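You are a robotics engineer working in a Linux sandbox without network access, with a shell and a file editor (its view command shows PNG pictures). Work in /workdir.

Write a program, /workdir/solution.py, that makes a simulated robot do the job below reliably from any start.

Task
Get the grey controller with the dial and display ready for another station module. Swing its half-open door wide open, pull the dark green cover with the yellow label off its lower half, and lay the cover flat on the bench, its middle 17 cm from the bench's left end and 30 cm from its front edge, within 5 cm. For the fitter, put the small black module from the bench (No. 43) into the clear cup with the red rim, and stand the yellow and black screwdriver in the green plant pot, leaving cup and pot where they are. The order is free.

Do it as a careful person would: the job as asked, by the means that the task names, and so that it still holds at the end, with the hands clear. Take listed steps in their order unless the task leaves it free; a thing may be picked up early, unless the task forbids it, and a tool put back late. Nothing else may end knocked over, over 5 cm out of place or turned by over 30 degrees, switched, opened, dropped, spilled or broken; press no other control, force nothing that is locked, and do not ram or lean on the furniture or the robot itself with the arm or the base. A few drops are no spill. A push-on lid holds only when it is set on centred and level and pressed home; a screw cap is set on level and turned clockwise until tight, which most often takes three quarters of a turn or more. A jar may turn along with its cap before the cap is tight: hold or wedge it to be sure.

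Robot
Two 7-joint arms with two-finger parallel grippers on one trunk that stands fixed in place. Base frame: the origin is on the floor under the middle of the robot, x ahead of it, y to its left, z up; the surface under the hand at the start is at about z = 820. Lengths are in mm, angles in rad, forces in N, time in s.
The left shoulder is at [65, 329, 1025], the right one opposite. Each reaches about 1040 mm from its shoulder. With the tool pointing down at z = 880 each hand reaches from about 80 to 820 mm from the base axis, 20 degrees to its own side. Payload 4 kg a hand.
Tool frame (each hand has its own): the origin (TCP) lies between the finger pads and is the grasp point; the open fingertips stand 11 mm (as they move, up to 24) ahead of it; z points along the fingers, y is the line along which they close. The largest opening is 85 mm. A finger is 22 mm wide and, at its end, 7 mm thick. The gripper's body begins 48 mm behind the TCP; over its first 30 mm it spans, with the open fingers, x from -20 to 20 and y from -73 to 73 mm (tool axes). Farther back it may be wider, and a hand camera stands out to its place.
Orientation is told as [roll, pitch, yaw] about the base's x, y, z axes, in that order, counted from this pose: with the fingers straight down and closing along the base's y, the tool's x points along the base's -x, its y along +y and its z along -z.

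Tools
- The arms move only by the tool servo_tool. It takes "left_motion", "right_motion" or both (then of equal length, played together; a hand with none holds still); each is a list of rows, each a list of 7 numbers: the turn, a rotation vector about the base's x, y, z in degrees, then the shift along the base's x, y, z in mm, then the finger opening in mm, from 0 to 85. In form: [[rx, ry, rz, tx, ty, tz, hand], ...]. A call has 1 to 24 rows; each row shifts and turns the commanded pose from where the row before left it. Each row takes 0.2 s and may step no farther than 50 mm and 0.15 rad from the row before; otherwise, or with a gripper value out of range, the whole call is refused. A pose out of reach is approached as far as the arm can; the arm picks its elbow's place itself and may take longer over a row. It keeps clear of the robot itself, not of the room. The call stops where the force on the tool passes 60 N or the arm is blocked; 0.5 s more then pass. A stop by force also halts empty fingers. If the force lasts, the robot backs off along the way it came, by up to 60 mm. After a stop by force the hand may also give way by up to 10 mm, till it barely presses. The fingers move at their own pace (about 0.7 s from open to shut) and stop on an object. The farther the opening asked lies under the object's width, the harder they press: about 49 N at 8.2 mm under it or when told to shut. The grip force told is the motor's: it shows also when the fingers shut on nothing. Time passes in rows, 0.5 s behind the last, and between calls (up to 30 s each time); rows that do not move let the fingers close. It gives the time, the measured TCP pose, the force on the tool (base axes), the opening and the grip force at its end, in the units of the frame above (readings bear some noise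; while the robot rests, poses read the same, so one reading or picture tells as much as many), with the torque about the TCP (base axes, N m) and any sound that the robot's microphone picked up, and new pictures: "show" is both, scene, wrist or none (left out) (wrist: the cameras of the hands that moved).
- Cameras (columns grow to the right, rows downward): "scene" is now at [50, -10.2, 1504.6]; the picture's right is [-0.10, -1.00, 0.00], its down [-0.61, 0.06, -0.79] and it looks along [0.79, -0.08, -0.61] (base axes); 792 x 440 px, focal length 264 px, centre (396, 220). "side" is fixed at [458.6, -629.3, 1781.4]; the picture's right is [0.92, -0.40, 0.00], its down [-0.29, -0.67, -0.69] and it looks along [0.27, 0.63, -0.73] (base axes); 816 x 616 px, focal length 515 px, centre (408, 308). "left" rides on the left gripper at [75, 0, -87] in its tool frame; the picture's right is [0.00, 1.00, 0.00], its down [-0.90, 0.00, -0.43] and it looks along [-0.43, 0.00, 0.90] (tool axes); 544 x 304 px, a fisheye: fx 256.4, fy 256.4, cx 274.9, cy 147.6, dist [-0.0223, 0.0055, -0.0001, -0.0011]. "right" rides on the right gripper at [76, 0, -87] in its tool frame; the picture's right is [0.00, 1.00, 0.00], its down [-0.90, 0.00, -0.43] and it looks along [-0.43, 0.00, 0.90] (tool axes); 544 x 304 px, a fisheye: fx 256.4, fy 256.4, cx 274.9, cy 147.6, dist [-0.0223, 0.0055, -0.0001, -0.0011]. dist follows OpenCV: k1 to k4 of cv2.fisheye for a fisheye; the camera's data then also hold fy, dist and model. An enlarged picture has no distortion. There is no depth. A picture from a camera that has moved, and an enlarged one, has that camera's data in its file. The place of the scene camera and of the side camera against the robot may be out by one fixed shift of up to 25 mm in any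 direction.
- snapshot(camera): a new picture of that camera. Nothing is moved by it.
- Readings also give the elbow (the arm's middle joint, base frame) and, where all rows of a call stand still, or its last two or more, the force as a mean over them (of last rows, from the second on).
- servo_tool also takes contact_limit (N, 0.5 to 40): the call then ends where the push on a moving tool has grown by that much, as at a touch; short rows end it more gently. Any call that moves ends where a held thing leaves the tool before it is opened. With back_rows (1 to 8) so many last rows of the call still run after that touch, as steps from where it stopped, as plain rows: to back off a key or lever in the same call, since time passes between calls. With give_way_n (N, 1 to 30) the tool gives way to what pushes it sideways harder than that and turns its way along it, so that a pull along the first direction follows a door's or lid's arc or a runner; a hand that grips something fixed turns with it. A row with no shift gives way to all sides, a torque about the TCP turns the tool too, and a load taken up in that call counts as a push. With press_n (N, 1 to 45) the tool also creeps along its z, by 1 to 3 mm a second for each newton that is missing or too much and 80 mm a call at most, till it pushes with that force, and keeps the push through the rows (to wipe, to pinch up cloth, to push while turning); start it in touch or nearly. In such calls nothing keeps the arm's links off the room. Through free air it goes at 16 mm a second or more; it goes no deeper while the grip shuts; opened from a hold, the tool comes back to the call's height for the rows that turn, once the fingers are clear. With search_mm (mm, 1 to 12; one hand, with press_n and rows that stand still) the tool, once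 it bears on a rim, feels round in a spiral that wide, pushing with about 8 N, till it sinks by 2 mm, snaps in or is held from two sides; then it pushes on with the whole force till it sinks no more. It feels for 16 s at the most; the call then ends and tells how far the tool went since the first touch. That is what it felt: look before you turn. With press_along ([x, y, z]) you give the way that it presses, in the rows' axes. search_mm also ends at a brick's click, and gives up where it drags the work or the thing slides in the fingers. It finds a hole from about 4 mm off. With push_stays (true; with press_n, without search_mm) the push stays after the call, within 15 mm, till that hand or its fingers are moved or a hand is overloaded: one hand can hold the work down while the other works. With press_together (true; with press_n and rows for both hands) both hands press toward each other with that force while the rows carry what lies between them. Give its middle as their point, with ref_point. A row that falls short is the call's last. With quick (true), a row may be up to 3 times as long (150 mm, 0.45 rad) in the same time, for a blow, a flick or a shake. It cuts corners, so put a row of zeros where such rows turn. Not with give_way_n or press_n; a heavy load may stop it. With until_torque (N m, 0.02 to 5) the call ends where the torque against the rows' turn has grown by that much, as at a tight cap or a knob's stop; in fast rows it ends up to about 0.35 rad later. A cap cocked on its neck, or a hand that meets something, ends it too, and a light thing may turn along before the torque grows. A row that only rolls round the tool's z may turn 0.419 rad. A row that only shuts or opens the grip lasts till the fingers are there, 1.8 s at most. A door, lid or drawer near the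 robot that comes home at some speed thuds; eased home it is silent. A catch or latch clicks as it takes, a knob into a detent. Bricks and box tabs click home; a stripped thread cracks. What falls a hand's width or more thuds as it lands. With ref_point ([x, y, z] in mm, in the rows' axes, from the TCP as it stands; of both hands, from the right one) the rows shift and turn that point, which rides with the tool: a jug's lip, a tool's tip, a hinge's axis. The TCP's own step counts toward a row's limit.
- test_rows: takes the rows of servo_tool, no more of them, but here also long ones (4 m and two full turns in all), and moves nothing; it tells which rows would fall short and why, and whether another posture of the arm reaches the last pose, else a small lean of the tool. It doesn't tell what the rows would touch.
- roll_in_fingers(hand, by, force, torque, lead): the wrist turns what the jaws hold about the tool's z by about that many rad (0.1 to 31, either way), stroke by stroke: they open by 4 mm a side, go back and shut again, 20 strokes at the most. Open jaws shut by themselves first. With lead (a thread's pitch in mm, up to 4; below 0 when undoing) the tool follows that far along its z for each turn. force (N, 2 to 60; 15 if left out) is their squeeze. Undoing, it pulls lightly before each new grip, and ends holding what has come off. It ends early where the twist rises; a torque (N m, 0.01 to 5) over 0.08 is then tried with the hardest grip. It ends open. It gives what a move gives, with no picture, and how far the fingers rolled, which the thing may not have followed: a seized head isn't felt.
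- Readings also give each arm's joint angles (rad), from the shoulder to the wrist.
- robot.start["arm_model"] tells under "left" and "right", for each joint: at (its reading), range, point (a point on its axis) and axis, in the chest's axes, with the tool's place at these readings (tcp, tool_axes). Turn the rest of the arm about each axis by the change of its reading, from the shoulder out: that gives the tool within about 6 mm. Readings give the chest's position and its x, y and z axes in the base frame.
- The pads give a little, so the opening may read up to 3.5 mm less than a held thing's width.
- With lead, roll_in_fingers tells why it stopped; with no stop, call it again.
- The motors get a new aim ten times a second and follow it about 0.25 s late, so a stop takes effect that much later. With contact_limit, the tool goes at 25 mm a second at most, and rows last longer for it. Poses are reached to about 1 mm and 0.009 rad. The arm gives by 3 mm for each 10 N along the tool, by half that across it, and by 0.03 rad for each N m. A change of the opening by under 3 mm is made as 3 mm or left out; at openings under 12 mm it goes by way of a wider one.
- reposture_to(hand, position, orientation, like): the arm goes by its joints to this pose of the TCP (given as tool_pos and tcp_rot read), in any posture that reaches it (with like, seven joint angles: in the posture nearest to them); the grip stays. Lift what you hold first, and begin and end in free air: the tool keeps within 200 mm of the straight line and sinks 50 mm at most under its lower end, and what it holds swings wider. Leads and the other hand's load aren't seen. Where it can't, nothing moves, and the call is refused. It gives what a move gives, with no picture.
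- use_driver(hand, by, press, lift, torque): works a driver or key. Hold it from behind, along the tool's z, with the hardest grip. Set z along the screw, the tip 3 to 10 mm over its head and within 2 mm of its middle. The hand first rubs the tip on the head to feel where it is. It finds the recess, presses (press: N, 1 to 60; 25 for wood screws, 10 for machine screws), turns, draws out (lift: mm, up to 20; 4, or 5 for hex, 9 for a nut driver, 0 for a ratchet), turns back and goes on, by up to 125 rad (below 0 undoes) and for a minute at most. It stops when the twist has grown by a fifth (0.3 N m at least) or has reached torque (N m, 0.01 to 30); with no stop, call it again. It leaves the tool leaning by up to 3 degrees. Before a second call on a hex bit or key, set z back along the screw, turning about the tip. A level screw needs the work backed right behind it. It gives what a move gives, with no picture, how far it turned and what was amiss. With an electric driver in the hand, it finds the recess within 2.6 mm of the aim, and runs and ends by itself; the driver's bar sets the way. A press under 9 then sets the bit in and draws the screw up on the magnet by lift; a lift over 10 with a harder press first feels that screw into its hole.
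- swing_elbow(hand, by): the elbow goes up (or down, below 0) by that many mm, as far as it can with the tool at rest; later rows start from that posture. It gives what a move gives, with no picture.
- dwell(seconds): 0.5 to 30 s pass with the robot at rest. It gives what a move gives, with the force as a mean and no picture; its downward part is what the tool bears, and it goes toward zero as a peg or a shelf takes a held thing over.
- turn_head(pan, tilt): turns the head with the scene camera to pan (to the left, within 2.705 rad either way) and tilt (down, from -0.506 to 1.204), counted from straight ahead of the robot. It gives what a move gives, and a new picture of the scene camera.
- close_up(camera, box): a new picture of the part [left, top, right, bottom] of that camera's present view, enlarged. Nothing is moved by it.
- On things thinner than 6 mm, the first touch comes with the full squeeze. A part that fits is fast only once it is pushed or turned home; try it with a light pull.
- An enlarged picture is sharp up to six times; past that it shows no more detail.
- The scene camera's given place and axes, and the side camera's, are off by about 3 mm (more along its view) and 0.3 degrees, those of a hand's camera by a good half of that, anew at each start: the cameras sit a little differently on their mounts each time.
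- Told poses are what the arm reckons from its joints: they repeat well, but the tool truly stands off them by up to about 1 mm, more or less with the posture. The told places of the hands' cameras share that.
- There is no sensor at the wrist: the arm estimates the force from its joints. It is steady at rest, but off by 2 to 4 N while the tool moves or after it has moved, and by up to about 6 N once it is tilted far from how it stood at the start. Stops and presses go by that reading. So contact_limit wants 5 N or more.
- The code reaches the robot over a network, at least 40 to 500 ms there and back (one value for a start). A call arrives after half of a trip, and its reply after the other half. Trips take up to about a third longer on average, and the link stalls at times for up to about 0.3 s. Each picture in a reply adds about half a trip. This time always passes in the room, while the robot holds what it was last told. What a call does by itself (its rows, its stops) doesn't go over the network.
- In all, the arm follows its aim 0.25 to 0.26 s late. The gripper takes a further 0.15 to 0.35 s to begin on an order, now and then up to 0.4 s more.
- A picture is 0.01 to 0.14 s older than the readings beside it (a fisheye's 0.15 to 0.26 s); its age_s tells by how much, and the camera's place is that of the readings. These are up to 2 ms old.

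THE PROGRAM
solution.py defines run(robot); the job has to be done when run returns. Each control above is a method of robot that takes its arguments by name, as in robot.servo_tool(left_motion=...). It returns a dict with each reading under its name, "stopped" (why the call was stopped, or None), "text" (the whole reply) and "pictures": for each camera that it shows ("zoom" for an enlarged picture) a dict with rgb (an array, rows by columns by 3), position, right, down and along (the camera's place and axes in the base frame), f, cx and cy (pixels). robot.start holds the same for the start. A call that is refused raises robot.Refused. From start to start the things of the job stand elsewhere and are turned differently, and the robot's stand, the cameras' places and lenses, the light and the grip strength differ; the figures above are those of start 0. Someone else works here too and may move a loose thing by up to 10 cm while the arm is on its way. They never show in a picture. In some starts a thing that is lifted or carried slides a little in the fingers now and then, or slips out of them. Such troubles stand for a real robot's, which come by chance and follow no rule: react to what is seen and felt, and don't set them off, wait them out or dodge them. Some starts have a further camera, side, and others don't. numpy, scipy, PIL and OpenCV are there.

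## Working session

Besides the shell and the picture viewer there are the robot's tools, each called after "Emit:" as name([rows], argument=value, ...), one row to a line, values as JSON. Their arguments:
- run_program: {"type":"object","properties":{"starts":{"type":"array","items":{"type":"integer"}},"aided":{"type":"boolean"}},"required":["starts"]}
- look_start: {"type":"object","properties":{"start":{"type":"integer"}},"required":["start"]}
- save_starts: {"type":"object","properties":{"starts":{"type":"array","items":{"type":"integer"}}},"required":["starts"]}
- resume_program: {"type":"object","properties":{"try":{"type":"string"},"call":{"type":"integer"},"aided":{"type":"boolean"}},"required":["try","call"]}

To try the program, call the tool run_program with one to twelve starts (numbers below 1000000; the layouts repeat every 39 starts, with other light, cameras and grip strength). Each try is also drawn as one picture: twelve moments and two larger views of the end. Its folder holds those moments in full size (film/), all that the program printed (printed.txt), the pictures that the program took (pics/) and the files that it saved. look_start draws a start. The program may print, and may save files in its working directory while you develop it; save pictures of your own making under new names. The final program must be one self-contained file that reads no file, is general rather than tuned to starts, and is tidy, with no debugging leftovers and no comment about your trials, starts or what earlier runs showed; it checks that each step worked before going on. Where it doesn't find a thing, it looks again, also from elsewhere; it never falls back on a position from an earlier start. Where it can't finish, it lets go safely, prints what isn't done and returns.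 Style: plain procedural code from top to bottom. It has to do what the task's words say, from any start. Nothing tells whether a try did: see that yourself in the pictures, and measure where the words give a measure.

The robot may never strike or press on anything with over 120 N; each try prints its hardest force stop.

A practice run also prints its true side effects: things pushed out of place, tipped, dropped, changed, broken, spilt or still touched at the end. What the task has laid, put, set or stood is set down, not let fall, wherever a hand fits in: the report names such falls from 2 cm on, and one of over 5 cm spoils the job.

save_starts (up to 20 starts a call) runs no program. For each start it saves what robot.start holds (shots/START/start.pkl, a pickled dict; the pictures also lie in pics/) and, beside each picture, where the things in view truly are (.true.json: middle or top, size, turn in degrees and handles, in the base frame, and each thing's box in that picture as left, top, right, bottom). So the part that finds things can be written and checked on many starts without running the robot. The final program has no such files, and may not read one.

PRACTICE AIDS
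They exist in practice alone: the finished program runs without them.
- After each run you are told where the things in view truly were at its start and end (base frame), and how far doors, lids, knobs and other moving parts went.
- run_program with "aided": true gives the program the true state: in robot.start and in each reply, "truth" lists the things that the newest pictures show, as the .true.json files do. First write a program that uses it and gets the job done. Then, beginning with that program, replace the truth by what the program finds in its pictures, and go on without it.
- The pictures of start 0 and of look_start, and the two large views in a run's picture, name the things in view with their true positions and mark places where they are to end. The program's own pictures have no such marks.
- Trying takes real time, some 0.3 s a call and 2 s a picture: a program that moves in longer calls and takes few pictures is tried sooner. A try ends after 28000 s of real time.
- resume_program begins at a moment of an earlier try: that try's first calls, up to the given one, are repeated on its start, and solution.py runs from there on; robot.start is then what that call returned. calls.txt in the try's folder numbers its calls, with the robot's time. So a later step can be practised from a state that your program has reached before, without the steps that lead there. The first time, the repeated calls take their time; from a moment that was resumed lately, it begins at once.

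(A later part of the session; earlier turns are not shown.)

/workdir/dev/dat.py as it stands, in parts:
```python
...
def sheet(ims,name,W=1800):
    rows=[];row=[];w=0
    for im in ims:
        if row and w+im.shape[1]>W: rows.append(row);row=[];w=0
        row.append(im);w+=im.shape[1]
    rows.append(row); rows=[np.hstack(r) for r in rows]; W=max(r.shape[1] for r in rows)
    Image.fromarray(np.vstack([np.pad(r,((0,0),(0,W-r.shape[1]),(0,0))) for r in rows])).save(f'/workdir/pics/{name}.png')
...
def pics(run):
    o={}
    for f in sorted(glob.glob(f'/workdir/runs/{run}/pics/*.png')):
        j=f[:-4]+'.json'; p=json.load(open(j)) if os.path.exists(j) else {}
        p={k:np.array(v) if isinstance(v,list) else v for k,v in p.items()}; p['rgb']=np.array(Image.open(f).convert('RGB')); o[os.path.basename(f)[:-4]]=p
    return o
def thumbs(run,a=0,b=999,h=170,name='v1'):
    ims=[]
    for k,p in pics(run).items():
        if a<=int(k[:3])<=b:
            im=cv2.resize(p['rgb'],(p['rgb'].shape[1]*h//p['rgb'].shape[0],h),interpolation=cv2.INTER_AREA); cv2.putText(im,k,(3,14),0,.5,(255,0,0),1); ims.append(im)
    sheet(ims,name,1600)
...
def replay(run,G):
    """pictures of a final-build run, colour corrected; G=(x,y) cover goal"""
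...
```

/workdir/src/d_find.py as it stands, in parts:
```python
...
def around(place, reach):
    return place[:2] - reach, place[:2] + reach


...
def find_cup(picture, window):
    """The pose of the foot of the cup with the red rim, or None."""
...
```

```bash
cd /workdir && sed -n 1,520p solution.py
```

```text
"""Opens the controller, lays its cover on the bench, and puts module and screwdriver away.

Lengths are in mm, in the robot's base frame. A pose is a pair (place, axes as columns).
"""
import itertools

import cv2
import numpy as np
from scipy import ndimage, optimize
from scipy.spatial.transform import Rotation

HANDS = ("left", "right")
UP = np.array([0.0, 0.0, 1.0])
BENCH_Z = 820.0
WOOD = np.array([205.0, 182.0, 147.0])  # the bench top's colour to a camera without a cast
TIPS = 24.0  # how far nearly shut fingertips stand ahead of the TCP
PARKED = np.array([-1.25, 0.3, 0.0, 1.2, 0.0, 1.5, 0.0])  # joints: aside, out of the head's view

state = {}  # the robot, its last readings and the openings asked of it
things = {}  # name -> pose in which a thing was last seen
room = {}  # name -> solid that the arms keep clear of
gains = {}  # camera -> factors for red, green and blue
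doubtful = []  # holds before which a hand didn't see what the head had seen
dice = np.random.default_rng(0)


# ---------------------------------------------------------------- geometry

def unit(vector):
    return vector / np.linalg.norm(vector, axis=-1, keepdims=True)


def heading(degrees):
    """The level unit vector that points so many degrees left of straight ahead."""
    return np.array([np.cos(np.radians(degrees)), np.sin(np.radians(degrees)), 0.0])


def bearing(vector):
    return np.degrees(np.arctan2(vector[1], vector[0]))


def turn(axis, degrees):
    return Rotation.from_rotvec(np.multiply.outer(degrees, axis), degrees=True).as_matrix()


def axes_from(z, x):
    """Right-handed axes with this z, and an x as near as can be to the one given."""
    y = unit(np.cross(z, x))
    return np.column_stack([np.cross(y, unit(z)), y, unit(z)])


def leaning(bearing_deg, tilt_deg, camera_side=1):
    """Tool axes: fingers tilted from straight down toward a bearing, camera ahead (1) or behind."""
    ahead = heading(bearing_deg)
    return turn(np.cross(ahead, UP), tilt_deg) @ axes_from(-UP, camera_side * ahead)


def backed(pose, distance):
    return pose[0] - distance * pose[1][:, 2], pose[1]


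def raised(pose, height):
    return pose[0] + height * UP, pose[1]


def placed(points, pose):
    """Points given in a thing's own axes, in the base frame."""
    return pose[0] + np.asarray(points) @ pose[1].T


def compose(pose, inner):
    """A pose given in another pose's axes, in the base frame."""
    return placed(inner[0], pose), pose[1] @ inner[1]


def relative(pose, other):
    """Another pose in this pose's axes."""
    return (other[0] - pose[0]) @ pose[1], pose[1].T @ other[1]


def apart(pose, other):
    """How far two poses differ in place or in turn, a degree counting as 2 mm."""
    angle = Rotation.from_matrix(pose[1].T @ other[1]).magnitude()
    return max(np.linalg.norm(pose[0] - other[0]), 2 * np.degrees(angle))


def block(low, high):
    return np.array(list(itertools.product(*zip(low, high))), float)


def level_grid(window, height):
    """Places 1 mm apart at one height; a window is a pair of their least and greatest x and y."""
    return np.dstack(np.meshgrid(*map(np.arange, *window), [height], indexing="ij"))


def rings(*sections):
    """Points of a thing that is round about its z, from pairs of height and radius."""
    return np.array([radius * heading(angle) + z * UP for z, radius in sections for angle in range(0, 360, 12)])


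def solid(middle, half_size, yaw=0.0, radius=0.0):
    """An upright box, widened all round by a radius; a cylinder is a widened upright line."""
    return np.array(middle, float), np.array(half_size, float), turn(UP, yaw), radius


def distance_to(shape, points):
    middle, half_size, axes, radius = shape
    beyond = np.abs((points - middle) @ axes) - half_size
    side = np.linalg.norm(np.maximum(beyond[..., :2], 0), axis=-1) - radius
    return np.hypot(np.maximum(side, 0), np.maximum(beyond[..., 2], 0))


# ---------------------------------------------------------------- the robot

def call(name, **arguments):
    reply = getattr(state["robot"], name)(**arguments)
    state["readings"].update(reply)
    return reply


def reading(hand, name):
    return np.array(state["readings"][f"{hand}_{name}"], float)


def tool_pose(hand):
    turned = Rotation.from_euler("xyz", reading(hand, "tcp_rot")).as_matrix()
    return reading(hand, "tool_pos"), turned * [-1, 1, -1]


def forward(hand, joints):
    """For rows of joint angles: the tool's places and axes, the joints' points and axes."""
    arm = state["robot"].start["arm_model"][hand]
    axes = np.tile(np.transpose(state["readings"]["chest axes"]), (len(joints), 1, 1))
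    origin = np.array(state["readings"]["chest position"])
    points, hinges = [], []
    for point, axis, change in zip(arm["point"], unit(np.array(arm["axis"])), (joints - arm["at"]).T):
        points.append(axes @ point + origin)
        hinges.append(axes @ axis)
        axes = axes @ turn(axis, np.degrees(change))
        origin = points[-1] - axes @ point
    return (axes @ arm["tcp"] + origin, axes @ np.transpose(arm["tool_axes"]),
            np.stack(points, 1), np.stack(hinges, 1))


def inverse(hand, joints, places, axes, rounds):
    """The least change of the joints that reaches the poses, and the miss that is left."""
    for _ in range(rounds):
        place, tool, points, hinges = forward(hand, joints)
        twist = Rotation.from_matrix(axes @ tool.swapaxes(1, 2)).as_rotvec()
        error = np.hstack([places - place, 300 * twist])
        miss = np.linalg.norm(error, axis=1)
        error *= np.minimum(1, 120 / (miss[:, None] + 1e-9))
        effect = np.concatenate([np.cross(hinges, place[:, None] - points), 300 * hinges], 2)
        square = effect.swapaxes(1, 2) @ effect + 100 * np.eye(6)
        joints = joints + (effect @ np.linalg.solve(square, error[..., None]))[..., 0]
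    return joints, miss


def settled(joints):
    """Whether shoulder and wrist are bent enough for the tool's pose to settle these postures."""
    return np.abs(joints[..., [1, 5]]).min(-1) > 0.2


def arm_balls(hand, joints):
    """Balls that cover the arm, the gripper's body and its cameras: middles and radii."""
    place, tool, points, _ = forward(hand, joints)
    share = np.linspace(0.2, 1, 5)[:, None]
    limbs = [points[:, None, a] * (1 - share) + points[:, None, b] * share for a, b in ((1, 3), (3, 5))]
    on_tool = np.array([[0, 0, -255, 45], [0, 0, -200, 45], [0, 0, -150, 45], [0, 0, -100, 40],
                        [55, 25, -160, 30], [55, -25, -160, 30], [82, 0, -100, 28],
                        [0, 45, -62, 24], [0, -45, -62, 24], [0, 28, -25, 18], [0, -28, -25, 18]])
    balls = place[:, None] + on_tool[:, :3] @ tool.swapaxes(1, 2)
    return np.concatenate(limbs + [balls], 1), np.r_[[55] * 5, [48] * 5, on_tool[:, 3]]


def leeway(hand, joints, touching=()):
    """How much room postures leave, in mm, to things, to the other arm and to the joints' ends."""
    balls, radii = arm_balls(hand, joints)
    gaps = [(distance_to(shape, balls) - radii).min(1) for name, shape in room.items() if name not in touching]
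    gaps.append((np.minimum(balls - [-400, -950, 0], [1300, 950, 1780] - balls).min(2) - radii).min(1))
    other = HANDS[hand == "left"]
    other_balls, other_radii = arm_balls(other, reading(other, "joint angles")[None])
    between = np.linalg.norm(balls[:, :, None] - other_balls[0, :14], axis=-1) - other_radii[:14]
    gaps.append((between.min(2) - radii).min(1) - 50)
    folded = np.linalg.norm(balls[:, 12:, None] - balls[:, None, :3], axis=-1).min(2)
    gaps.append((folded - radii[12:]).min(1) - 75)
    low, high = np.transpose(state["robot"].start["arm_model"][hand]["range"])
    low[3] = 0.3  # a straighter elbow steers badly
    gaps.append(150 * np.minimum(joints - low, high - joints).min(1))
    return np.min(gaps, 0)


def rehearse(hand, joints, routes, touching=()):
    """The least leeway on each route (a list of poses joined by straight moves) from its posture,
    and the postures at their ends."""
    least = np.full(len(routes), np.inf)
    joints = joints.copy()
    for stage in zip(*routes):
        alive = np.flatnonzero(least > 0)
        if not len(alive):
            break
        now = joints[alive]
        place, tool = forward(hand, now)[:2]
        shift = np.array([stage[i][0] for i in alive]) - place
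        twist = Rotation.from_matrix(np.array([stage[i][1] for i in alive]) @ tool.swapaxes(1, 2)).as_rotvec()
        steps = 1 + int(max(np.linalg.norm(shift, axis=1).max() / 50, np.linalg.norm(twist, axis=1).max() / 0.2))
        for share in np.arange(1, steps + 1) / steps:
            axes = Rotation.from_rotvec(share * twist).as_matrix() @ tool
            after, miss = inverse(hand, now, place + share * shift, axes, 3)
            smooth = (miss < 3) & (np.abs(after - now).max(1) < 0.6)
            least[alive] = np.minimum(least[alive], np.where(smooth, leeway(hand, after, touching), -1))
            now = after
        joints[alive] = now
    return least, joints


def postures_for(hand, poses):
    """Postures in which an arm reaches poses: for each, the pose's number and the joint angles."""
    seeds = [[swing, 0.6, -swing, 1.5, 0, bend, 0] for swing in (-0.9, 0, 0.6) for bend in (1, -1)]
    numbers = np.repeat(np.arange(len(poses)), len(seeds))
    places, axes = (np.array(part)[numbers] for part in zip(*poses))
    joints, miss = inverse(hand, np.tile(seeds, (len(poses), 1)), places, axes, 25)
    joints = (joints + np.pi) % (2 * np.pi) - np.pi
    sound = (miss < 1) & settled(joints)
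    return numbers[sound], joints[sound]


def hides(hand, joints, place):
    """Whether an arm in these postures keeps the head from seeing a place."""
    balls, radii = arm_balls(hand, joints)
    sight = unit(state["robot"].start["pictures"]["scene"]["position"] - place)
    return (np.linalg.norm(np.cross(balls - place, sight), axis=2) - radii).min(1) < 45


def effort(hand, postures):
    """The cost of getting into postures: more if far, round things, or with shoulder or wrist nearly straight."""
    now = reading(hand, "joint angles")
    bends = (postures * np.sign(now))[:, [1, 5]]
    blocked = np.any([leeway(hand, now + share * (postures - now)) < 0 for share in (0.4, 0.6, 0.8)], 0)
    return (np.linalg.norm(postures - now, axis=1) + 6 * blocked + 3 * (bends < 0).sum(1)
            + 20 * np.maximum(0.5 - np.abs(bends).min(1), 0))


def choose(options, touching=(), busy_hand=None, watched=None):
    """Picks, from tuples that begin with a cost and a route, the best that an arm can follow.

    Gives the tuple, the hand and its first posture, or None. A busy hand goes on from where it is.
    """
    options = sorted(options, key=lambda option: option[0])
    best, least_cost = None, np.inf
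    for first in range(0, len(options), 50):
        batch = options[first:first + 50]
        if batch[0][0] + 12 > least_cost:
            break
        for hand in [busy_hand] if busy_hand else HANDS:
            now = reading(hand, "joint angles")
            if busy_hand:
                numbers, postures = np.arange(len(batch)), np.tile(now, (len(batch), 1))
            else:
                numbers, postures = postures_for(hand, [option[1][0] for option in batch])
            if not len(numbers):
                continue
            gaps, last_postures = rehearse(hand, postures, [batch[number][1] for number in numbers], touching)
            costs = np.array([option[0] for option in batch])[numbers] + effort(hand, postures)
            costs += np.where(gaps > 0, 200 / gaps.clip(1, 40), np.inf)
            if watched is not None:
                costs += 15 * hides(hand, last_postures, watched)
            if costs.min() < least_cost:
                best, least_cost = (batch[numbers[costs.argmin()]], hand, postures[costs.argmin()]), costs.min()
    return best


def way_between(hand, start, goal):
    """Postures that lead from one to another, well above the bench and round what is in the way, or None."""
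    def ways_through(vias):
        return np.concatenate([np.linspace(start, vias, 16, axis=1), np.linspace(vias, goal, 16, axis=1)[:, 1:]], 1)

    via = (start + goal) / 2
    for count, spread in ((400, 0.8), (150, 0.3), (100, 0.15)):
        vias = via + np.linspace(0, spread, count)[:, None] * dice.normal(size=(count, 7))
        vias[:, 1] = np.maximum(vias[:, 1], 0.25)  # past an upright shoulder the arm picks its own way
        ways = ways_through(vias)
        places = forward(hand, ways.reshape(-1, 7))[0].reshape(count, -1, 3)
        by_fingers = np.min([distance_to(shape, places) for shape in room.values()], 0) - 50
        gaps = np.minimum(leeway(hand, ways.reshape(-1, 7)).reshape(count, -1), by_fingers)
        steps = np.linalg.norm(np.diff(places, axis=1), axis=2) + 150 * np.linalg.norm(np.diff(ways, axis=1), axis=2)
        too_near, too_low = np.maximum(60 - gaps, 0), np.maximum(1030 - places[..., 2], 0)
        trouble = (too_near / 12) ** 2 + (too_low / 40) ** 2 + 3 * ~settled(ways)
        lacking = np.maximum(min(20, *gaps[0, [0, -1]] - 3) - gaps.min(1), 0)
        costs = (steps * (1 + trouble[:, 1:])).sum(1) + 2000 * ~settled(vias) + 1000 * lacking
        via = vias[costs.argmin()]
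    return ways[costs.argmin()] if lacking[costs.argmin()] < 10 else None


def one_swing(hand, way):
    """Whether a single call of reposture_to keeps to this stretch of a way."""
    places = forward(hand, way)[0]
    stray = np.linalg.norm(places - np.linspace(places[0], places[-1], len(way)), axis=1).max()
    sag = min(places[0, 2], places[-1, 2]) - places[:, 2].min()
    bent = np.abs(way - np.linspace(way[0], way[-1], len(way))).max()
    return stray < 150 and sag < 30 and bent < 0.05 and settled(way[-1]) and way[0, 5] * way[-1, 5] > 0


def swing_along(hand, way):
    """Moves an arm as far along a way as one call will take it. Gives the rest of the way, or None."""
    stops = [i for i in range(1, len(way)) if one_swing(hand, way[:i + 1])]
    if not stops:
        # Rows take a wrist through its straight position more surely than reposture_to does.
        stops = [next((i for i in range(1, len(way)) if settled(way[i]) and abs(way[i, 5]) > 0.4), len(way) - 1)]
        poses = list(zip(*forward(hand, way[1:stops[0] + 1])[:2]))
        gaps, ends = rehearse(hand, reading(hand, "joint angles")[None], [poses])
        if gaps[0] > 0 and np.abs(ends[0] - way[stops[0]]).max() < 0.25:
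            return way[stops[0]:] if move(hand, poses) else None
    while stops:
        rest = way[stops[-1]:]
        place, tool = forward(hand, rest[:1])[:2]
        angles = Rotation.from_matrix(tool[0] * [-1, 1, -1]).as_euler("xyz")
        try:
            reply = call("reposture_to", hand=hand, position=place[0].tolist(),
                         orientation=angles.tolist(), like=rest[0].tolist())
            return None if reply["stopped"] else rest
        except state["robot"].Refused:
            stops = stops[:len(stops) // 2]
    return None


def take_posture(hand, goal):
    """Moves an arm by its joints. Tells whether it got there."""
    for _ in range(3):
        way = way_between(hand, reading(hand, "joint angles"), goal)
        while way is not None and np.abs(way[0] - reading(hand, "joint angles")).max() < 0.3:
            if np.abs(way[0] - goal).max() < 0.01:
                return True
            way = swing_along(hand, way)
    return False


def move(hand, poses, pace=40.0, **options):
    """Moves the tool straight from pose to pose, by pace mm a row. Tells whether it went all the way."""
    place, tool = tool_pose(hand)
    rows = []
    for next_place, next_tool in poses:
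        twist = Rotation.from_matrix(next_tool @ tool.T).as_rotvec(degrees=True)
        shift = next_place - place
        count = 1 + int(max(np.linalg.norm(shift), 6 * np.linalg.norm(twist)) / pace)
        rows += [[*(twist / count).tolist(), *(shift / count).tolist(), state[hand]]] * count
        place, tool = next_place, next_tool
    for first in range(0, len(rows), 24):
        if call("servo_tool", **{hand + "_motion": rows[first:first + 24]}, **options)["stopped"]:
            return False
    return np.linalg.norm(tool_pose(hand)[0] - place) < 8


def grip(hand, opening):
    """Sets the fingers' opening and gives the one that they came to."""
    state[hand] = float(opening)
    call("servo_tool", **{hand + "_motion": [[0, 0, 0, 0, 0, 0, state[hand]]] * 2})
    return float(reading(hand, "width"))


# ---------------------------------------------------------------- cameras

def project(picture, points):
    """The columns and rows at which a picture shows points."""
    offsets = points - picture["position"]
    across = np.stack([offsets @ picture["right"], offsets @ picture["down"]], -1)
    depth = (offsets @ picture["along"])[..., None]
    if picture.get("model") == "fisheye":
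        radius = np.linalg.norm(across, axis=-1, keepdims=True) + 1e-9
        angle = np.arctan2(radius, depth)
        scale = angle * np.polyval([*picture["dist"][::-1], 1], angle ** 2) / radius
    else:
        scale = 1 / np.maximum(depth, 1)
    return [picture["cx"] - 0.5, picture["cy"] - 0.5] + picture["f"] * scale * across


def sampled(picture, values, places):
    """What a map of a picture's size holds where the picture shows a grid of places."""
    return cv2.remap(values.astype(np.float32), project(picture, places).astype(np.float32), None, cv2.INTER_LINEAR)


def sight_line(picture, pixel):
    """The direction in which a picture without distortion looks at a pixel."""
    return unit(picture["f"] * picture["along"] + (pixel[0] + 0.5 - picture["cx"]) * picture["right"]
                + (pixel[1] + 0.5 - picture["cy"]) * picture["down"])


def learn_colour_casts(places):
    """Notes for each camera the gains that give wood its usual hue, from places on the bench."""
    for camera in ("scene", *HANDS):
        picture = state["robot"].start["pictures"][camera]
        colours = sampled(picture, picture["rgb"], places)
        brightest = colours.max(2)
        wood = colours[(brightest > 0.6 * np.percentile(brightest, 97)) & (brightest < 248)]
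        if len(wood) > 50:
            gains[camera] = WOOD / WOOD[1] / np.median(wood / (wood[:, 1:2] + 0.1), 0)


def corrected(picture, camera):
    """A picture without its camera's colour cast and, for the head, with the camera's true place."""
    return dict(picture, rgb=(picture["rgb"] * gains.get(camera, 1.0)).astype(np.float32),
                position=picture["position"] + state["head shift"] * (camera == "scene"))


def look(camera):
    return corrected(call("snapshot", camera=camera)["pictures"][camera], camera)


def face(point):
    """Turns the head to a point and gives its picture."""
    way = point - state["robot"].start["pictures"]["scene"]["position"] * UP
    tilt = min(np.arctan2(-way[2], np.hypot(*way[:2])), 1.2)
    reply = call("turn_head", pan=float(np.arctan2(way[1], way[0])), tilt=float(tilt))
    return corrected(reply["pictures"]["scene"], "scene")


def enlarge(camera, picture, points):
    """A close-up that shows these points, given the camera's present picture."""
    size = np.array(picture["rgb"].shape[1::-1])
    pixels = project(picture, points)
    low = np.clip(pixels.min(0), 0, size - 30)
    high = np.clip(pixels.max(0), low + 30, size)
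    reply = call("close_up", camera=camera, box=[*map(int, low), *map(int, high)])
    return corrected(reply["pictures"]["zoom"], camera)


def ramp(values, none, full):
    return np.clip((values - none) / (full - none), 0, 1)


def tints(picture):
    """Maps, from 0 to 1, of how each pixel differs from the bench's wood around it."""
    if "tints" not in picture:
        rgb = cv2.GaussianBlur(picture["rgb"].astype(np.float32), (0, 0), 0.6) + 10
        red, green, blue = cv2.split(rgb)
        chroma = np.log(np.dstack([red / green, green / blue]))
        woody = (np.abs(chroma + np.diff(np.log(WOOD + 10))) < [0.16, 0.13]).all(2) & (green > 70)
        usual = np.median(rgb[woody], 0) if woody.any() else WOOD
        woody = (np.abs(chroma + np.diff(np.log(usual))) < [0.06, 0.09]).all(2) & (green > 0.45 * usual[1])
        weighted = np.dstack([rgb, np.ones_like(red)]) * woody[..., None]
        nearby = cv2.blur(cv2.blur(weighted, (61, 61)), (61, 61)) + 0.02 * np.append(usual, 1)
        wood = nearby[..., :3] / nearby[..., 3:]
        against = np.log(rgb / wood)
        brightness = red / wood[..., 0]
        fully_warm = np.maximum(wood[..., 0] - wood[..., 2], 0.3 * (wood[..., 0] - red))  # glare pales the wood
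        warmth = ramp((red - blue) / fully_warm, 0.4, 0.7)
        greenness = ramp(np.log(green / np.maximum(red, blue)), 0.15, 0.35)
        picture["tints"] = {
            "light": (red / np.percentile(red, 90)) ** 2,
            "warm": warmth,
            "bare": (np.abs(against) < 0.3).all(2) & ((warmth > 0.5) | (brightness > 0.95)),
            "dark": ramp(brightness, 0.78, 0.58) * (1 - warmth) * (1 - greenness) * ramp(blue / red, 1.6, 1.3),
            "green": greenness,
            "yellow": ramp(against[..., 1] - against[..., 2], 0.1, 0.25) * (red > 0.9 * green) * (brightness > 0.4),
            "glare": (green > 245) & (against[..., 1] > 0.15),
            "red": ramp(against @ [1, -1.54, 0.54], 0.03, 0.15),
        }
    return picture["tints"]


def from_above(picture, tint, window, height):
    """A tint's map as seen from above on a level plane, 1 mm a pixel, and each pixel's place."""
    places = level_grid(window, height)
    return sampled(picture, tints(picture)[tint], places), places


def patches(mask, least=1):
    """The rows and columns of each connected patch of a mask, the largest first."""
    found = ndimage.value_indices(ndimage.label(mask)[0], ignore_value=0).values()
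    return sorted((patch for patch in found if len(patch[0]) >= least), key=lambda patch: -len(patch[0]))


def tidied(mask, gap, thinnest):
    """A mask with its small gaps closed and its thin parts removed."""
    mask = mask.astype(np.uint8)
    for step, size in ((cv2.MORPH_CLOSE, gap), (cv2.MORPH_OPEN, thinnest)):
        mask = cv2.morphologyEx(mask, step, cv2.getStructuringElement(cv2.MORPH_ELLIPSE, (size, size)))
    return mask


def footprint(places):
    """The middle, length, width and bearing of the least level rectangle round some places."""
    middle, sides, angle = cv2.minAreaRect(places[:, :2].astype(np.float32))
    return np.array([*middle, places[0, 2]]), max(sides), min(sides), angle + 90 * (sides[1] > sides[0])


def covered(picture, sums, points):
    """The total of a map, given summed along its rows, inside the outline of points; and that area."""
    corners = cv2.convexHull(project(picture, points).astype(np.float32))[:, 0].astype(float)
    top = corners[:, 1].argmin()
    corners = np.vstack([corners[top:], corners[:top + 1]])
    bottom, height = corners[:, 1].argmax(), np.ptp(corners[:, 1])
    rows = corners[0, 1] + height * np.linspace(0.005, 0.995, 100)
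    ends = np.array([np.interp(rows, *side.T[::-1]) for side in (corners[:bottom + 1], corners[bottom:][::-1])])
    values = ndimage.map_coordinates(sums, [[rows, rows], np.clip(ends - 0.5, 0, sums.shape[1] - 1)], order=1)
    return height * np.mean(values[0] - values[1]), height * np.mean(ends[0] - ends[1])


def share_of(picture, tint, points):
    """The mean of a tint inside the outline of some points."""
    total, area = covered(picture, np.cumsum(tints(picture)[tint], 1, dtype=float), points)
    return total / area


def fit_outline(picture, parts, pose_of, guesses, steps):
    """Fits a thing's convex parts, each given as (points, map of what speaks for it), to a picture.

    Gives the pose, the total that its parts cover and each part's mean.
    """
    summed = [(points, np.cumsum(weights, 1, dtype=float)) for points, weights in parts]

    def shares(values):
        return np.array([covered(picture, sums, placed(points, pose_of(values))) for points, sums in summed])

    def misfit(values):
        return -shares(values)[:, 0].sum()

    first = np.array(max(guesses, key=lambda values: np.divide(*shares(values).T).sum()), float)
    options = {"initial_simplex": np.vstack([first, first + np.diag(steps)]), "xatol": 0.1, "fatol": np.inf}
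    best = optimize.minimize(misfit, first, method="Nelder-Mead", options=options).x
```

```bash
cd /workdir && sed -n 734,1022p solution.py
```

```text
def find_module(picture, guess):
    """The module's pose near a place, on its foot or tumbled, and how well that fits, up to 1."""
    tint = tints(picture)
    body = 0.2 + 0.8 * tint["dark"] - 1.2 * np.maximum(tint["warm"], tint["green"]) * (1 - tint["dark"])
    label = 1 - 1.5 * tint["dark"] - 2 * tint["warm"]
    fits = []
    for height, tipped, parts in ((22, turn([0, 1, 0], 90), [(MODULE, body)]),
                                  (11, turn([1, 0, 0], 90), [(MODULE, body)]),
                                  (17, turn([0, 1, 0], -10), [(MODULE, body), (MODULE_LABEL, label)])):
        def pose_of(values):
            return np.array([*values[:2], BENCH_Z + height]), turn(UP, values[2]) @ tipped

        guesses = itertools.product(guess[0] + [-6, 0, 6], guess[1] + [-6, 0, 6], range(0, 360, 20))
        fits.append(fit_outline(picture, parts, pose_of, guesses, [3, 3, 8]))
        guess = fits[-1][0][0]
    pose, _, means = max(fits, key=lambda fit: (fit[2].min() > 0.3, fit[1]))
    inside, nearby = (scale ** 2 * share_of(picture, "dark", placed(scale * MODULE, pose)) for scale in (1.1, 2))
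    return pose, min(means[0], 0.7) - 1.5 * (nearby - inside)


# ---------------------------------------------------------------- looking round

def on_bench(from_front, from_left, height=0.0):
    return placed([from_front, -from_left, height], things["bench"])


def bench_yaw():
    return bearing(things["bench"][1][:, 0])


def work_area(farthest=870):
    """The window on the bench top that the arms reach, up to some distance ahead."""
    corner = things["bench"][0]
    return np.array([corner[0], -680]), np.array([farthest, corner[1] + 15])


def remember(name, pose):
    """Notes where a loose thing is, or with None that this isn't known."""
    things[name] = pose
    room.pop(name, None)
    if pose is not None:
        points = placed(SHAPES[name], pose)
        middle, length, width, yaw = footprint(points)
        middle[2], half_height = (points[:, 2].min() + points[:, 2].max()) / 2, np.ptp(points[:, 2]) / 2
        radius = 0 if name == "cover" else width / 2
        room[name] = solid(middle, [length / 2 - radius, width / 2 - radius, half_height], yaw, radius)


def remember_fixtures(door_angle, door_margin=25):
    """Notes the room that the bench, the board behind it and the controller's door take up."""
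    door = door_pose(things["mount"], door_angle)
    room["bench"] = solid(on_bench(400, 800, -400), [400, 800, 400], bench_yaw())
    room["board"] = solid(placed([450, 0, -90], things["mount"]), [105, 800, 400], bench_yaw())
    room["door"] = solid(placed([152, 0, -54], door), [155, door_margin, 125], bearing(door[1][:, 0]))


def park():
    """Takes both arms aside. Tells whether they got there."""
    def parked(hand):
        return np.abs(reading(hand, "joint angles") - PARKED).max() < 0.3

    for hand in 3 * HANDS:
        if not parked(hand) and not take_posture(hand, PARKED):
            move(hand, [raised(backed(tool_pose(hand), 40), 30)], 15)
    return all(map(parked, HANDS))


def reach(options, touching=(), watched=None):
    """Brings an arm to the start of the best of some routes. Gives that option and the hand, or None."""
    options = list(options)
    for _ in range(3):
        choice = choose(options, touching, watched=watched)
        if choice is None:
            break
        option, hand, posture = choice
        start = option[1][0]
        take_posture(hand, posture)
        if np.linalg.norm(tool_pose(hand)[0] - start[0]) < 150 and choose([option], touching, hand):
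            if apart(tool_pose(hand), start) < 3 or move(hand, [start]):
                return option, hand
        options = [other for other in options if apart(other[1][0], start) > 1]
        park()
    return None


def first_found(finds):
    return next((find for find in finds if find is not None), None)


def head_close_up(place, half_size):
    return enlarge("scene", face(place), place + block([-half_size] * 3, [half_size] * 3))


def look_for_bench():
    return first_found(find_bench(face(np.array([x, y, BENCH_Z]))) for x, y in ((450, 0), (350, 150), (350, -150)))


def look_for_mount():
    """The pose of the cover on the controller, as the head sees it, or None."""
    axes = axes_from(-heading(bench_yaw()), heading(bench_yaw() - 90))
    for from_left in (320, 0, 700):
        place = on_bench(700, from_left, 400)
        picture = face(place)
        for guess in guess_covers(enlarge("scene", picture, place + block([0, -380, -220], [0, 380, 220])), axes):
            pose = find_cover(enlarge("scene", picture, placed(1.2 * COVER, guess)), guess)
            if pose is not None:
                return pose
    return None


def controller_views(mount):
    """Yields hands and their pictures of the controller and the inside of its door."""
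    aim = placed([-40, 40, 0], mount)
    for distance in (225, 290):
        there = reach((abs(way - 30) / 10, [backed((aim, leaning(bench_yaw() + way, 100)), distance)])
                      for way in (10, 20, 30, 40, 50))
        if there:
            yield there[1], look(there[1])
        park()


def get_bearings():
    """Finds the bench, the controller and its door. Tells whether that worked."""
    room["trunk"] = solid([0, 0, 800], [0, 0, 800], radius=130)
    room["stand"] = solid([0, 0, 400], [160, 420, 400])
    room["unseen"] = solid([900, 0, 475], [750, 2000, 475])
    room["board"] = solid([1060, 0, 1000], [500, 2000, 1000])
    park()
    things["bench"] = look_for_bench()
    if things["bench"] is None:
        return False
    learn_colour_casts(level_grid(work_area(), BENCH_Z)[20::5, :-30:5])
    things["mount"] = by_head = look_for_mount()
    if by_head is None:
        return False
    remember_fixtures(80, door_margin=50)
    for hand, picture in controller_views(by_head):
        by_hand = find_cover(enlarge(hand, picture, placed(1.4 * COVER, by_head)), by_head)
        if by_hand is not None:
            # A hand's camera is placed more exactly than the head's.
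            state["head shift"] = by_hand[0] - by_head[0]
            state["door angle"] = find_door(picture, by_hand)
            park()
            things["mount"], things["bench"] = by_hand, look_for_bench() or things["bench"]
            del room["unseen"]
            return True
    return False


def views():
    """Yields cameras and their pictures of the bench: the head's, then the hands' from several places."""
    yield "scene", face(np.array([480, -80, BENCH_Z]))
    into_the_cup = [(things["cup"][0], 220)] if things.get("cup") else []
    for place, distance in into_the_cup + [(np.array([x, y, BENCH_Z]), 330) for x in (600, 340) for y in (150, -250)]:
        there = reach((tilt / 3 + abs(way) / 30, [backed((place, leaning(way, tilt)), distance)])
                      for way in (-60, -30, 0, 30, 60) for tilt in (10, 20, 30))
        if there:
            yield there[1], look(there[1])
        park()


def look_for_module(camera, picture, overview):
    """The module's pose, from close-ups of what looks like it in an overview, or None."""
    cup, screwdriver = things.get("cup"), things.get("screwdriver")
    fits = []
    for guess in guess_modules(overview, work_area())[:8]:
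        sight = unit(guess - overview["position"])
        if screwdriver and np.linalg.norm(np.cross(screwdriver[0] - guess, sight)) < 30:
            continue
        if cup and np.linalg.norm((guess - cup[0])[:2]) < 25:
            fits.append(((guess, np.eye(3)), 0.55))
        elif find_module(overview, guess)[1] > 0.1:
            fits.append(find_module(enlarge(camera, picture, guess + block([-50] * 3, [50] * 3)), guess))
    pose, fit = max(fits, key=lambda pair: pair[1], default=(None, 0))
    return pose if fit > 0.39 else None


def survey(*names):
    """Finds cup, pot and the things named anew, with the arms aside."""
    park()
    missing = ["cup", "pot", "screwdriver", *(set(names) - {"screwdriver"})]
    for camera, picture in views():
        overview = picture
        if camera == "scene":
            low, high = work_area(1270)  # far enough to show tall things whole
            overview = enlarge(camera, picture, block([*low, BENCH_Z], [*high, BENCH_Z]))
            state["free spots"] = find_free_spots(overview, work_area())
        finders = {"cup": lambda: find_cup(overview, work_area()),
                   "pot": lambda: find_pot(overview, work_area()),
                   "module": lambda: look_for_module(camera, picture, overview),
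                   "screwdriver": lambda: find_screwdriver(overview, work_area(), things.get("pot")),
                   "cover": lambda: find_laid_cover(overview, work_area(things["mount"][0][0] + 30))}
        for name in list(missing):
            pose = finders[name]()
            if pose is not None:
                remember(name, pose)
                missing.remove(name)
        if not set(missing) & {"cup", "pot", *names}:
            break
    things.update(dict.fromkeys(missing))
    park()


# ---------------------------------------------------------------- taking and carrying
# A hold is the tool's pose when it takes a thing; a grasp is that pose in the thing's own axes.

def holding(hand):
    return state[hand] == 0 and reading(hand, "width") > 2 and reading(hand, "finger_force") > 10


def ease_to(hand, pose, distance, limit=8):
    """Goes to a pose, the last stretch slowly and only until a touch. Gives how far short it ended."""
    way = tool_pose(hand)[0] - pose[0]
    if np.linalg.norm(way) < distance + 5 or move(hand, [(pose[0] + distance * unit(way), pose[1])], 25):
        move(hand, [pose], 4, contact_limit=limit)
    return np.linalg.norm(tool_pose(hand)[0] - pose[0])


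def let_go(hand, opening, away):
    grip(hand, np.clip(reading(hand, "width") + 6, 12, opening))
    if opening > state[hand] + 3:
        grip(hand, opening)
    move(hand, away, 15)


def downward(pose):
    """The poses for putting a thing down from above: over its place, at it, and away."""
    return [raised(pose, 45), pose, backed(pose, 60), raised(backed(pose, 60), 110)]


def neighbours(name, points):
    """For each other loose thing, its top's height and how far points are from it, seen from above."""
    return [(shape[0][2] + shape[1][2], distance_to(shape, points * [1, 1, 0] + shape[0] * UP))
            for other, shape in room.items() if other in SHAPES and other != name]


def finger_room(name, hold, opening):
    """How far the open fingers stay from the other loose things."""
    outline = [[x, side * (opening / 2 + y), z]
               for x in (-13, 0, 13) for side in (1, -1) for y, z in ((8, 20), (17, 0), (29, -20), (32, -40))]
    return min((distance_to(shape, placed(outline, hold)).min()
                for other, shape in room.items() if other in SHAPES and other != name), default=np.inf)


def carry_route(name, grasp, start, goal):
    """Poses that take a held thing over a goal: low as far as the way is clear, then above what stands there."""
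    load = np.vstack([(SHAPES[name] - grasp[0]) @ grasp[1], block([-20, -50, -70], [20, 50, 0])])
    halfway = Rotation.from_matrix([start[1], goal[1]]).mean().as_matrix()
    outline = np.vstack([scale * load @ axes.T for axes in (start[1], halfway, goal[1]) for scale in (1, 0.6)])
    places = np.linspace(start[0], goal[0], 25) * [1, 1, 0]
    clear, height = len(places) - 1, goal[0][2]
    for top, distances in neighbours(name, places[:, None] + outline):
        blocked = distances.min(1) < 35
        if blocked.any():
            clear = min(clear, max(blocked.argmax() - 1, 0))
            height = max(height, top + 20 - outline[:, 2].min())
    return [(places[clear] + min(start[0][2], height) * UP, start[1]), (places[clear] + height * UP, start[1]),
            (places[-1] + height * UP, goal[1])]


def deliver(name, hand, grasp, endings, touching=(), watched=None):
    """Carries a thing to the start of the best of some endings. Gives that ending, or None."""
    options = [(cost, carry_route(name, grasp, tool_pose(hand), ending[0]) + ending) for cost, ending in endings]
    choice = holding(hand) and choose(options, touching, hand, watched)
    if choice and move(hand, choice[0][1][:4], 30) and holding(hand):
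        return choice[0][1][3:]
    return None


def deliver_to(vessel, finder, name, hand, grasp, endings, touching=()):
    """Carries a thing over the cup or pot and looks whether that is still there. Gives the ending, or None."""
    for _ in range(3):
        before = things[vessel][0]
        ending = deliver(name, hand, grasp, endings(grasp), touching, before + 60 * UP)
        if ending is None:
            break
        window = around(before, 200)
        seen = vessel == "cup" and finder(look(hand), window) or finder(head_close_up(before + 60 * UP, 150), window)
        if seen is None:
            break
        remember(vessel, seen)
        if np.linalg.norm(seen[0] - before) < 18:
            return [(place + seen[0] - before, axes) for place, axes in ending]
    return None


def onto_free_spot(name, grasp):
    """Yields costs and endings that lay a thing down as it lay before, where both hands reach it."""
    place, axes = things[name]
```

```bash
cd /workdir/dev && cat > c199.py <<'E'
from dat import *
import dat
P=replay('019_start199',(537,121))
for k in ('011_zoom','053_zoom','076_zoom','077_zoom','084_right','094_right','104_zoom','106_zoom','170_zoom'):
    print(k, (find_cup(P[k], around(np.array([722,-193.]),100)) or [None])[0], P[k]['position'])
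for k in ('084_right','094_right'):
    p=P[k]; R=np.column_stack([p['right'],p['down'],p['along']]); C=np.array([[0,1,0],[-.9,0,-.43],[-.43,0,.9]]).T
    T=R@C.T; print(k,'tcp',p['position']-T@[76,0,-87]); print((T*100))
ims=[cv2.resize(P[k]['rgb'].clip(0,255).astype('u1'),None,fx=1.6,fy=1.6) for k in ('084_right','094_right')]
sheet(ims,'v1')
E
OMP_NUM_THREADS=1 python3 c199.py; ls ../runs/019_start199/film
```

```text
      . cup 0.0
011_zoom None [  61.3   -2.8 1545.9]
      . cup 0.783848
053_zoom [ 703. -146.  820.] [  30.1  -14.3 1475.8]
      . cup 0.77051973
076_zoom [ 716. -177.  820.] [  30.1  -14.3 1475.8]
      . cup 0.6468837
077_zoom [ 716. -176.  820.] [  30.1  -14.3 1475.8]
      . cup 0.43993735
084_right [ 719. -187.  820.] [ 790.5  -75.2 1012.3]
      . cup 0.62084013
094_right [ 718. -197.  820.] [ 577.5 -204.9 1042.9]
      . cup 0.7521921
104_zoom [ 719. -184.  820.] [  30.1  -14.3 1475.8]
      . cup 0.7577593
106_zoom [ 719. -184.  820.] [  30.1  -14.3 1475.8]
      . cup 0.7630435
170_zoom [ 719. -184.  820.] [  30.   -14.4 1475.7]
084_right tcp [732.2 -88.1 913.8]
[[ 96.   21.1  16.9]
 [ 20.8 -97.8   3.3]
 [ 17.2   0.3 -98.3]]
094_right tcp [ 676.5 -175.6  991.7]
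[[-78.1 -42.2  45.5]
 [-52.3  84.3 -12. ]
 [-33.3 -33.4 -88. ]]
00_0s.png
01_23s.png
02_52s.png
03_74s.png
04_98s.png
05_124s.png
06_174s.png
07_204s.png
08_248s.png
09_278s.png
10_336s.png
11_342s.png
```

View /workdir/pics/v1.png

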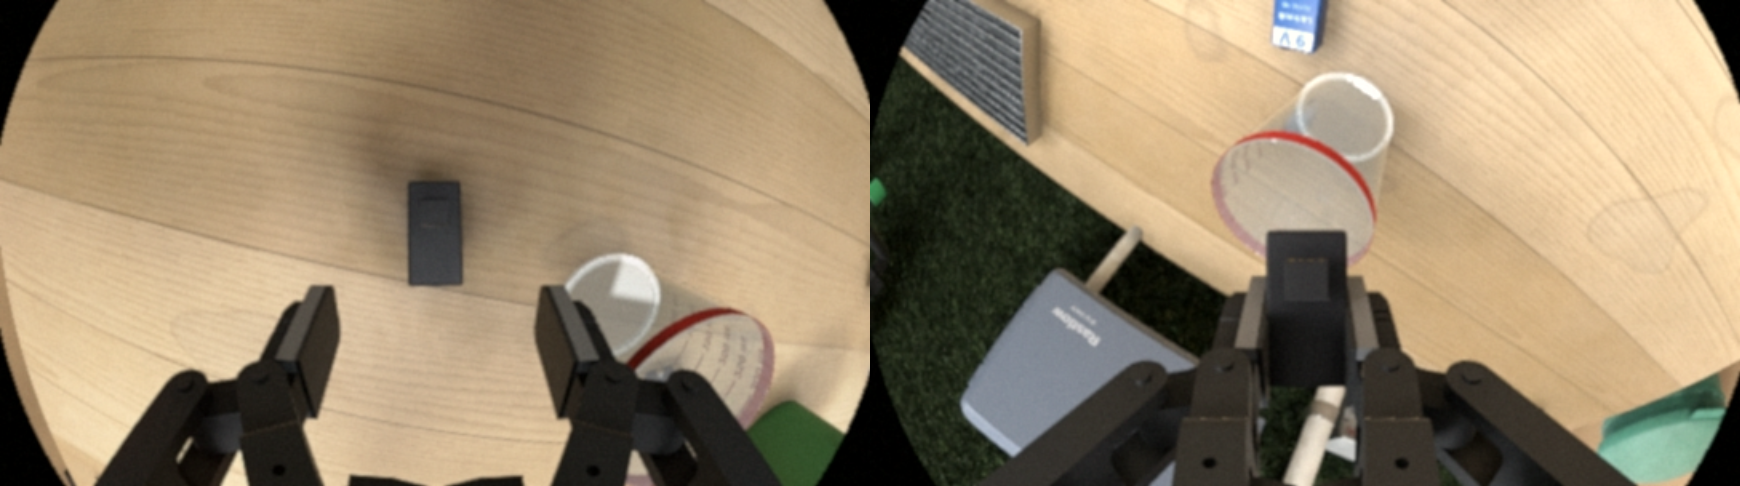

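```bash
cd /workdir && cmp solution.py dev/final_v2.py && for d in runs/019_*; do echo $d $(wc -l < $d/calls.txt) calls, snapshots: $(grep -c snapshot $d/calls.txt) $(cat $d/printed.txt); done; cd dev && OMP_NUM_THREADS=1 python3 -c "
from dat import *
thumbs('019_start204',40,999,170,'v1')"
```

```text
runs/019_start195 134 calls, snapshots: 6 All done.
runs/019_start196 123 calls, snapshots: 5 All done.
runs/019_start197 122 calls, snapshots: 5 All done.
runs/019_start198 124 calls, snapshots: 5 All done.
runs/019_start199 144 calls, snapshots: 6 All done.
runs/019_start200 125 calls, snapshots: 5 All done.
runs/019_start201 132 calls, snapshots: 6 All done.
runs/019_start202 129 calls, snapshots: 5 All done.
runs/019_start203 127 calls, snapshots: 5 All done.
runs/019_start204 141 calls, snapshots: 6 All done.
```

View /workdir/pics/v1.png

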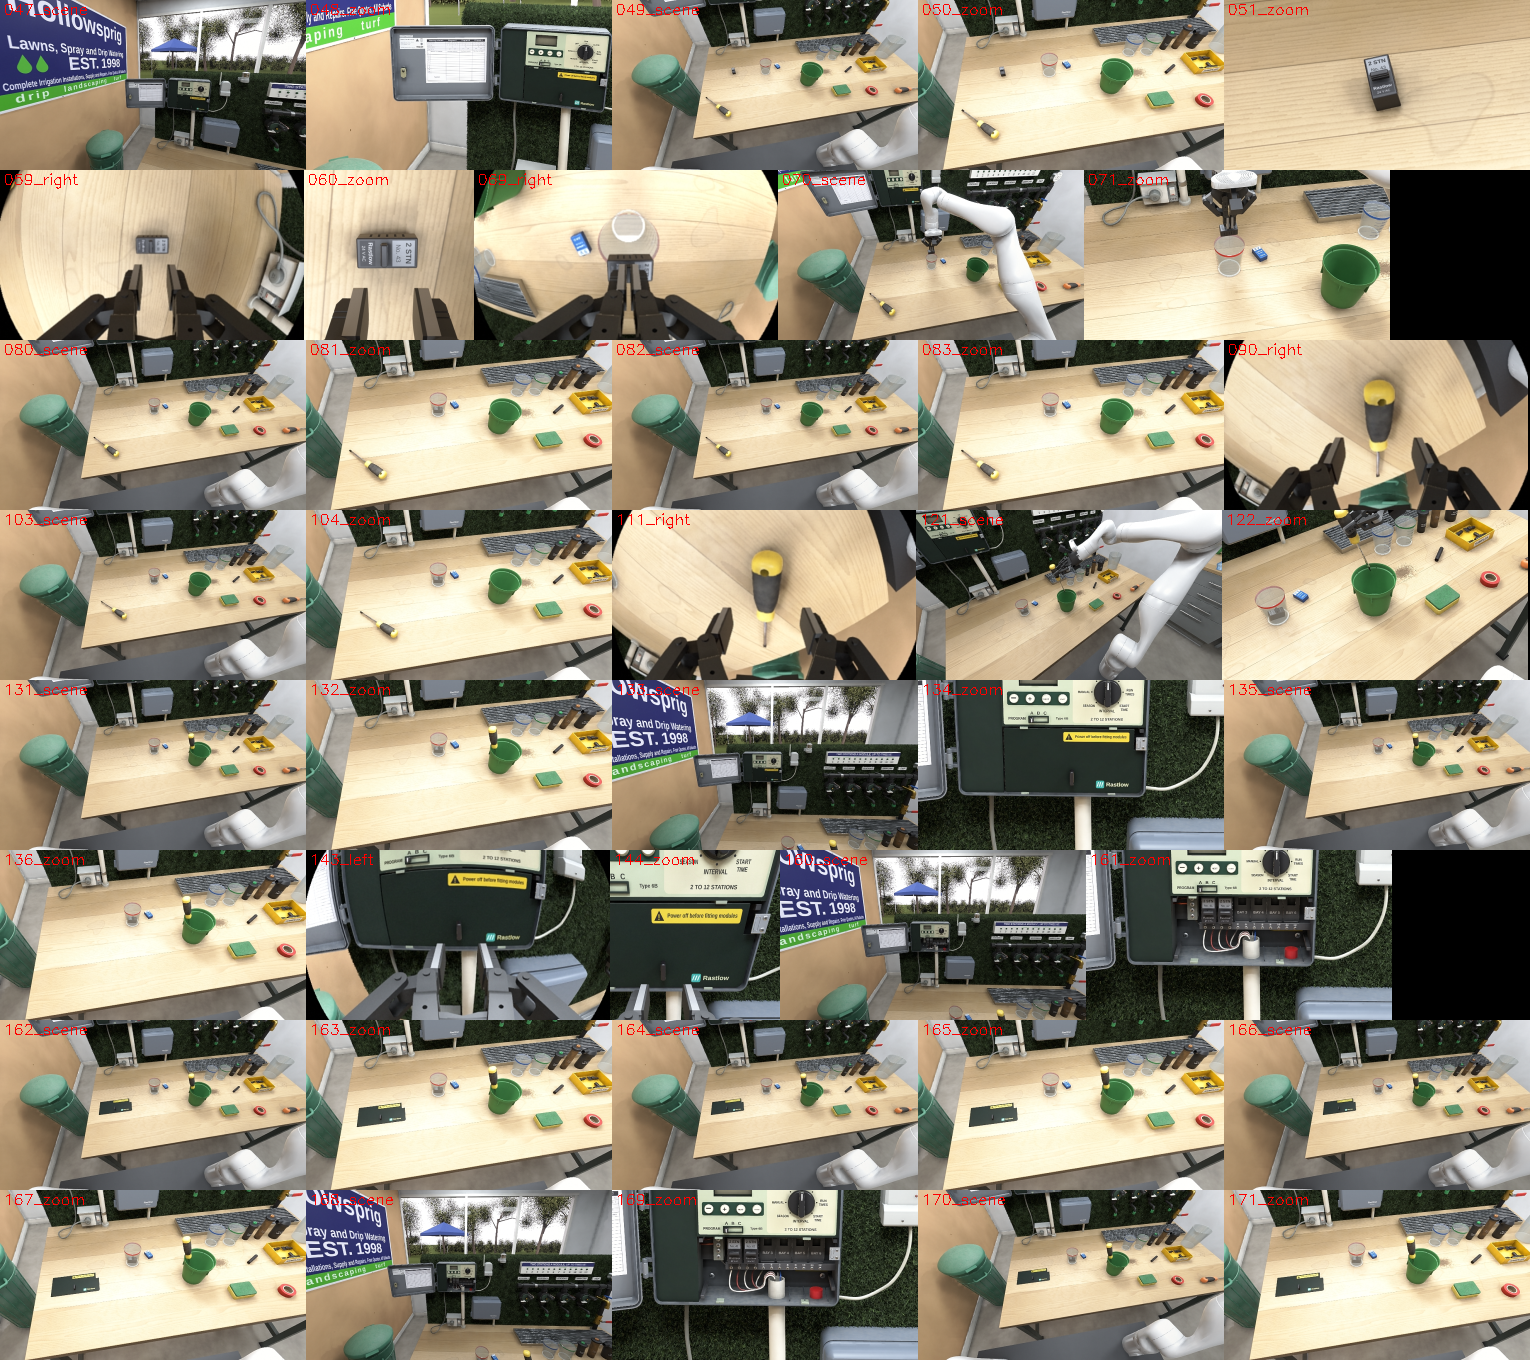

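```bash
cd /workdir && cmp solution.py dev/final_v2.py && cd dev && OMP_NUM_THREADS=1 python3 -c "
from dat import *
ims=[]
for run in ('019_start195','019_start201'):
    for k,p in pics(run).items():
        if int(k[:3])>40 and k[4:] in ('left','right'):
            im=cv2.resize(p['rgb'],(340,190),interpolation=cv2.INTER_AREA); cv2.putText(im,run[-3:]+' '+k,(3,14),0,.5,(255,0,0),1); ims.append(im)
sheet(ims,'v1',1700)"
```

```text
(no output)
```

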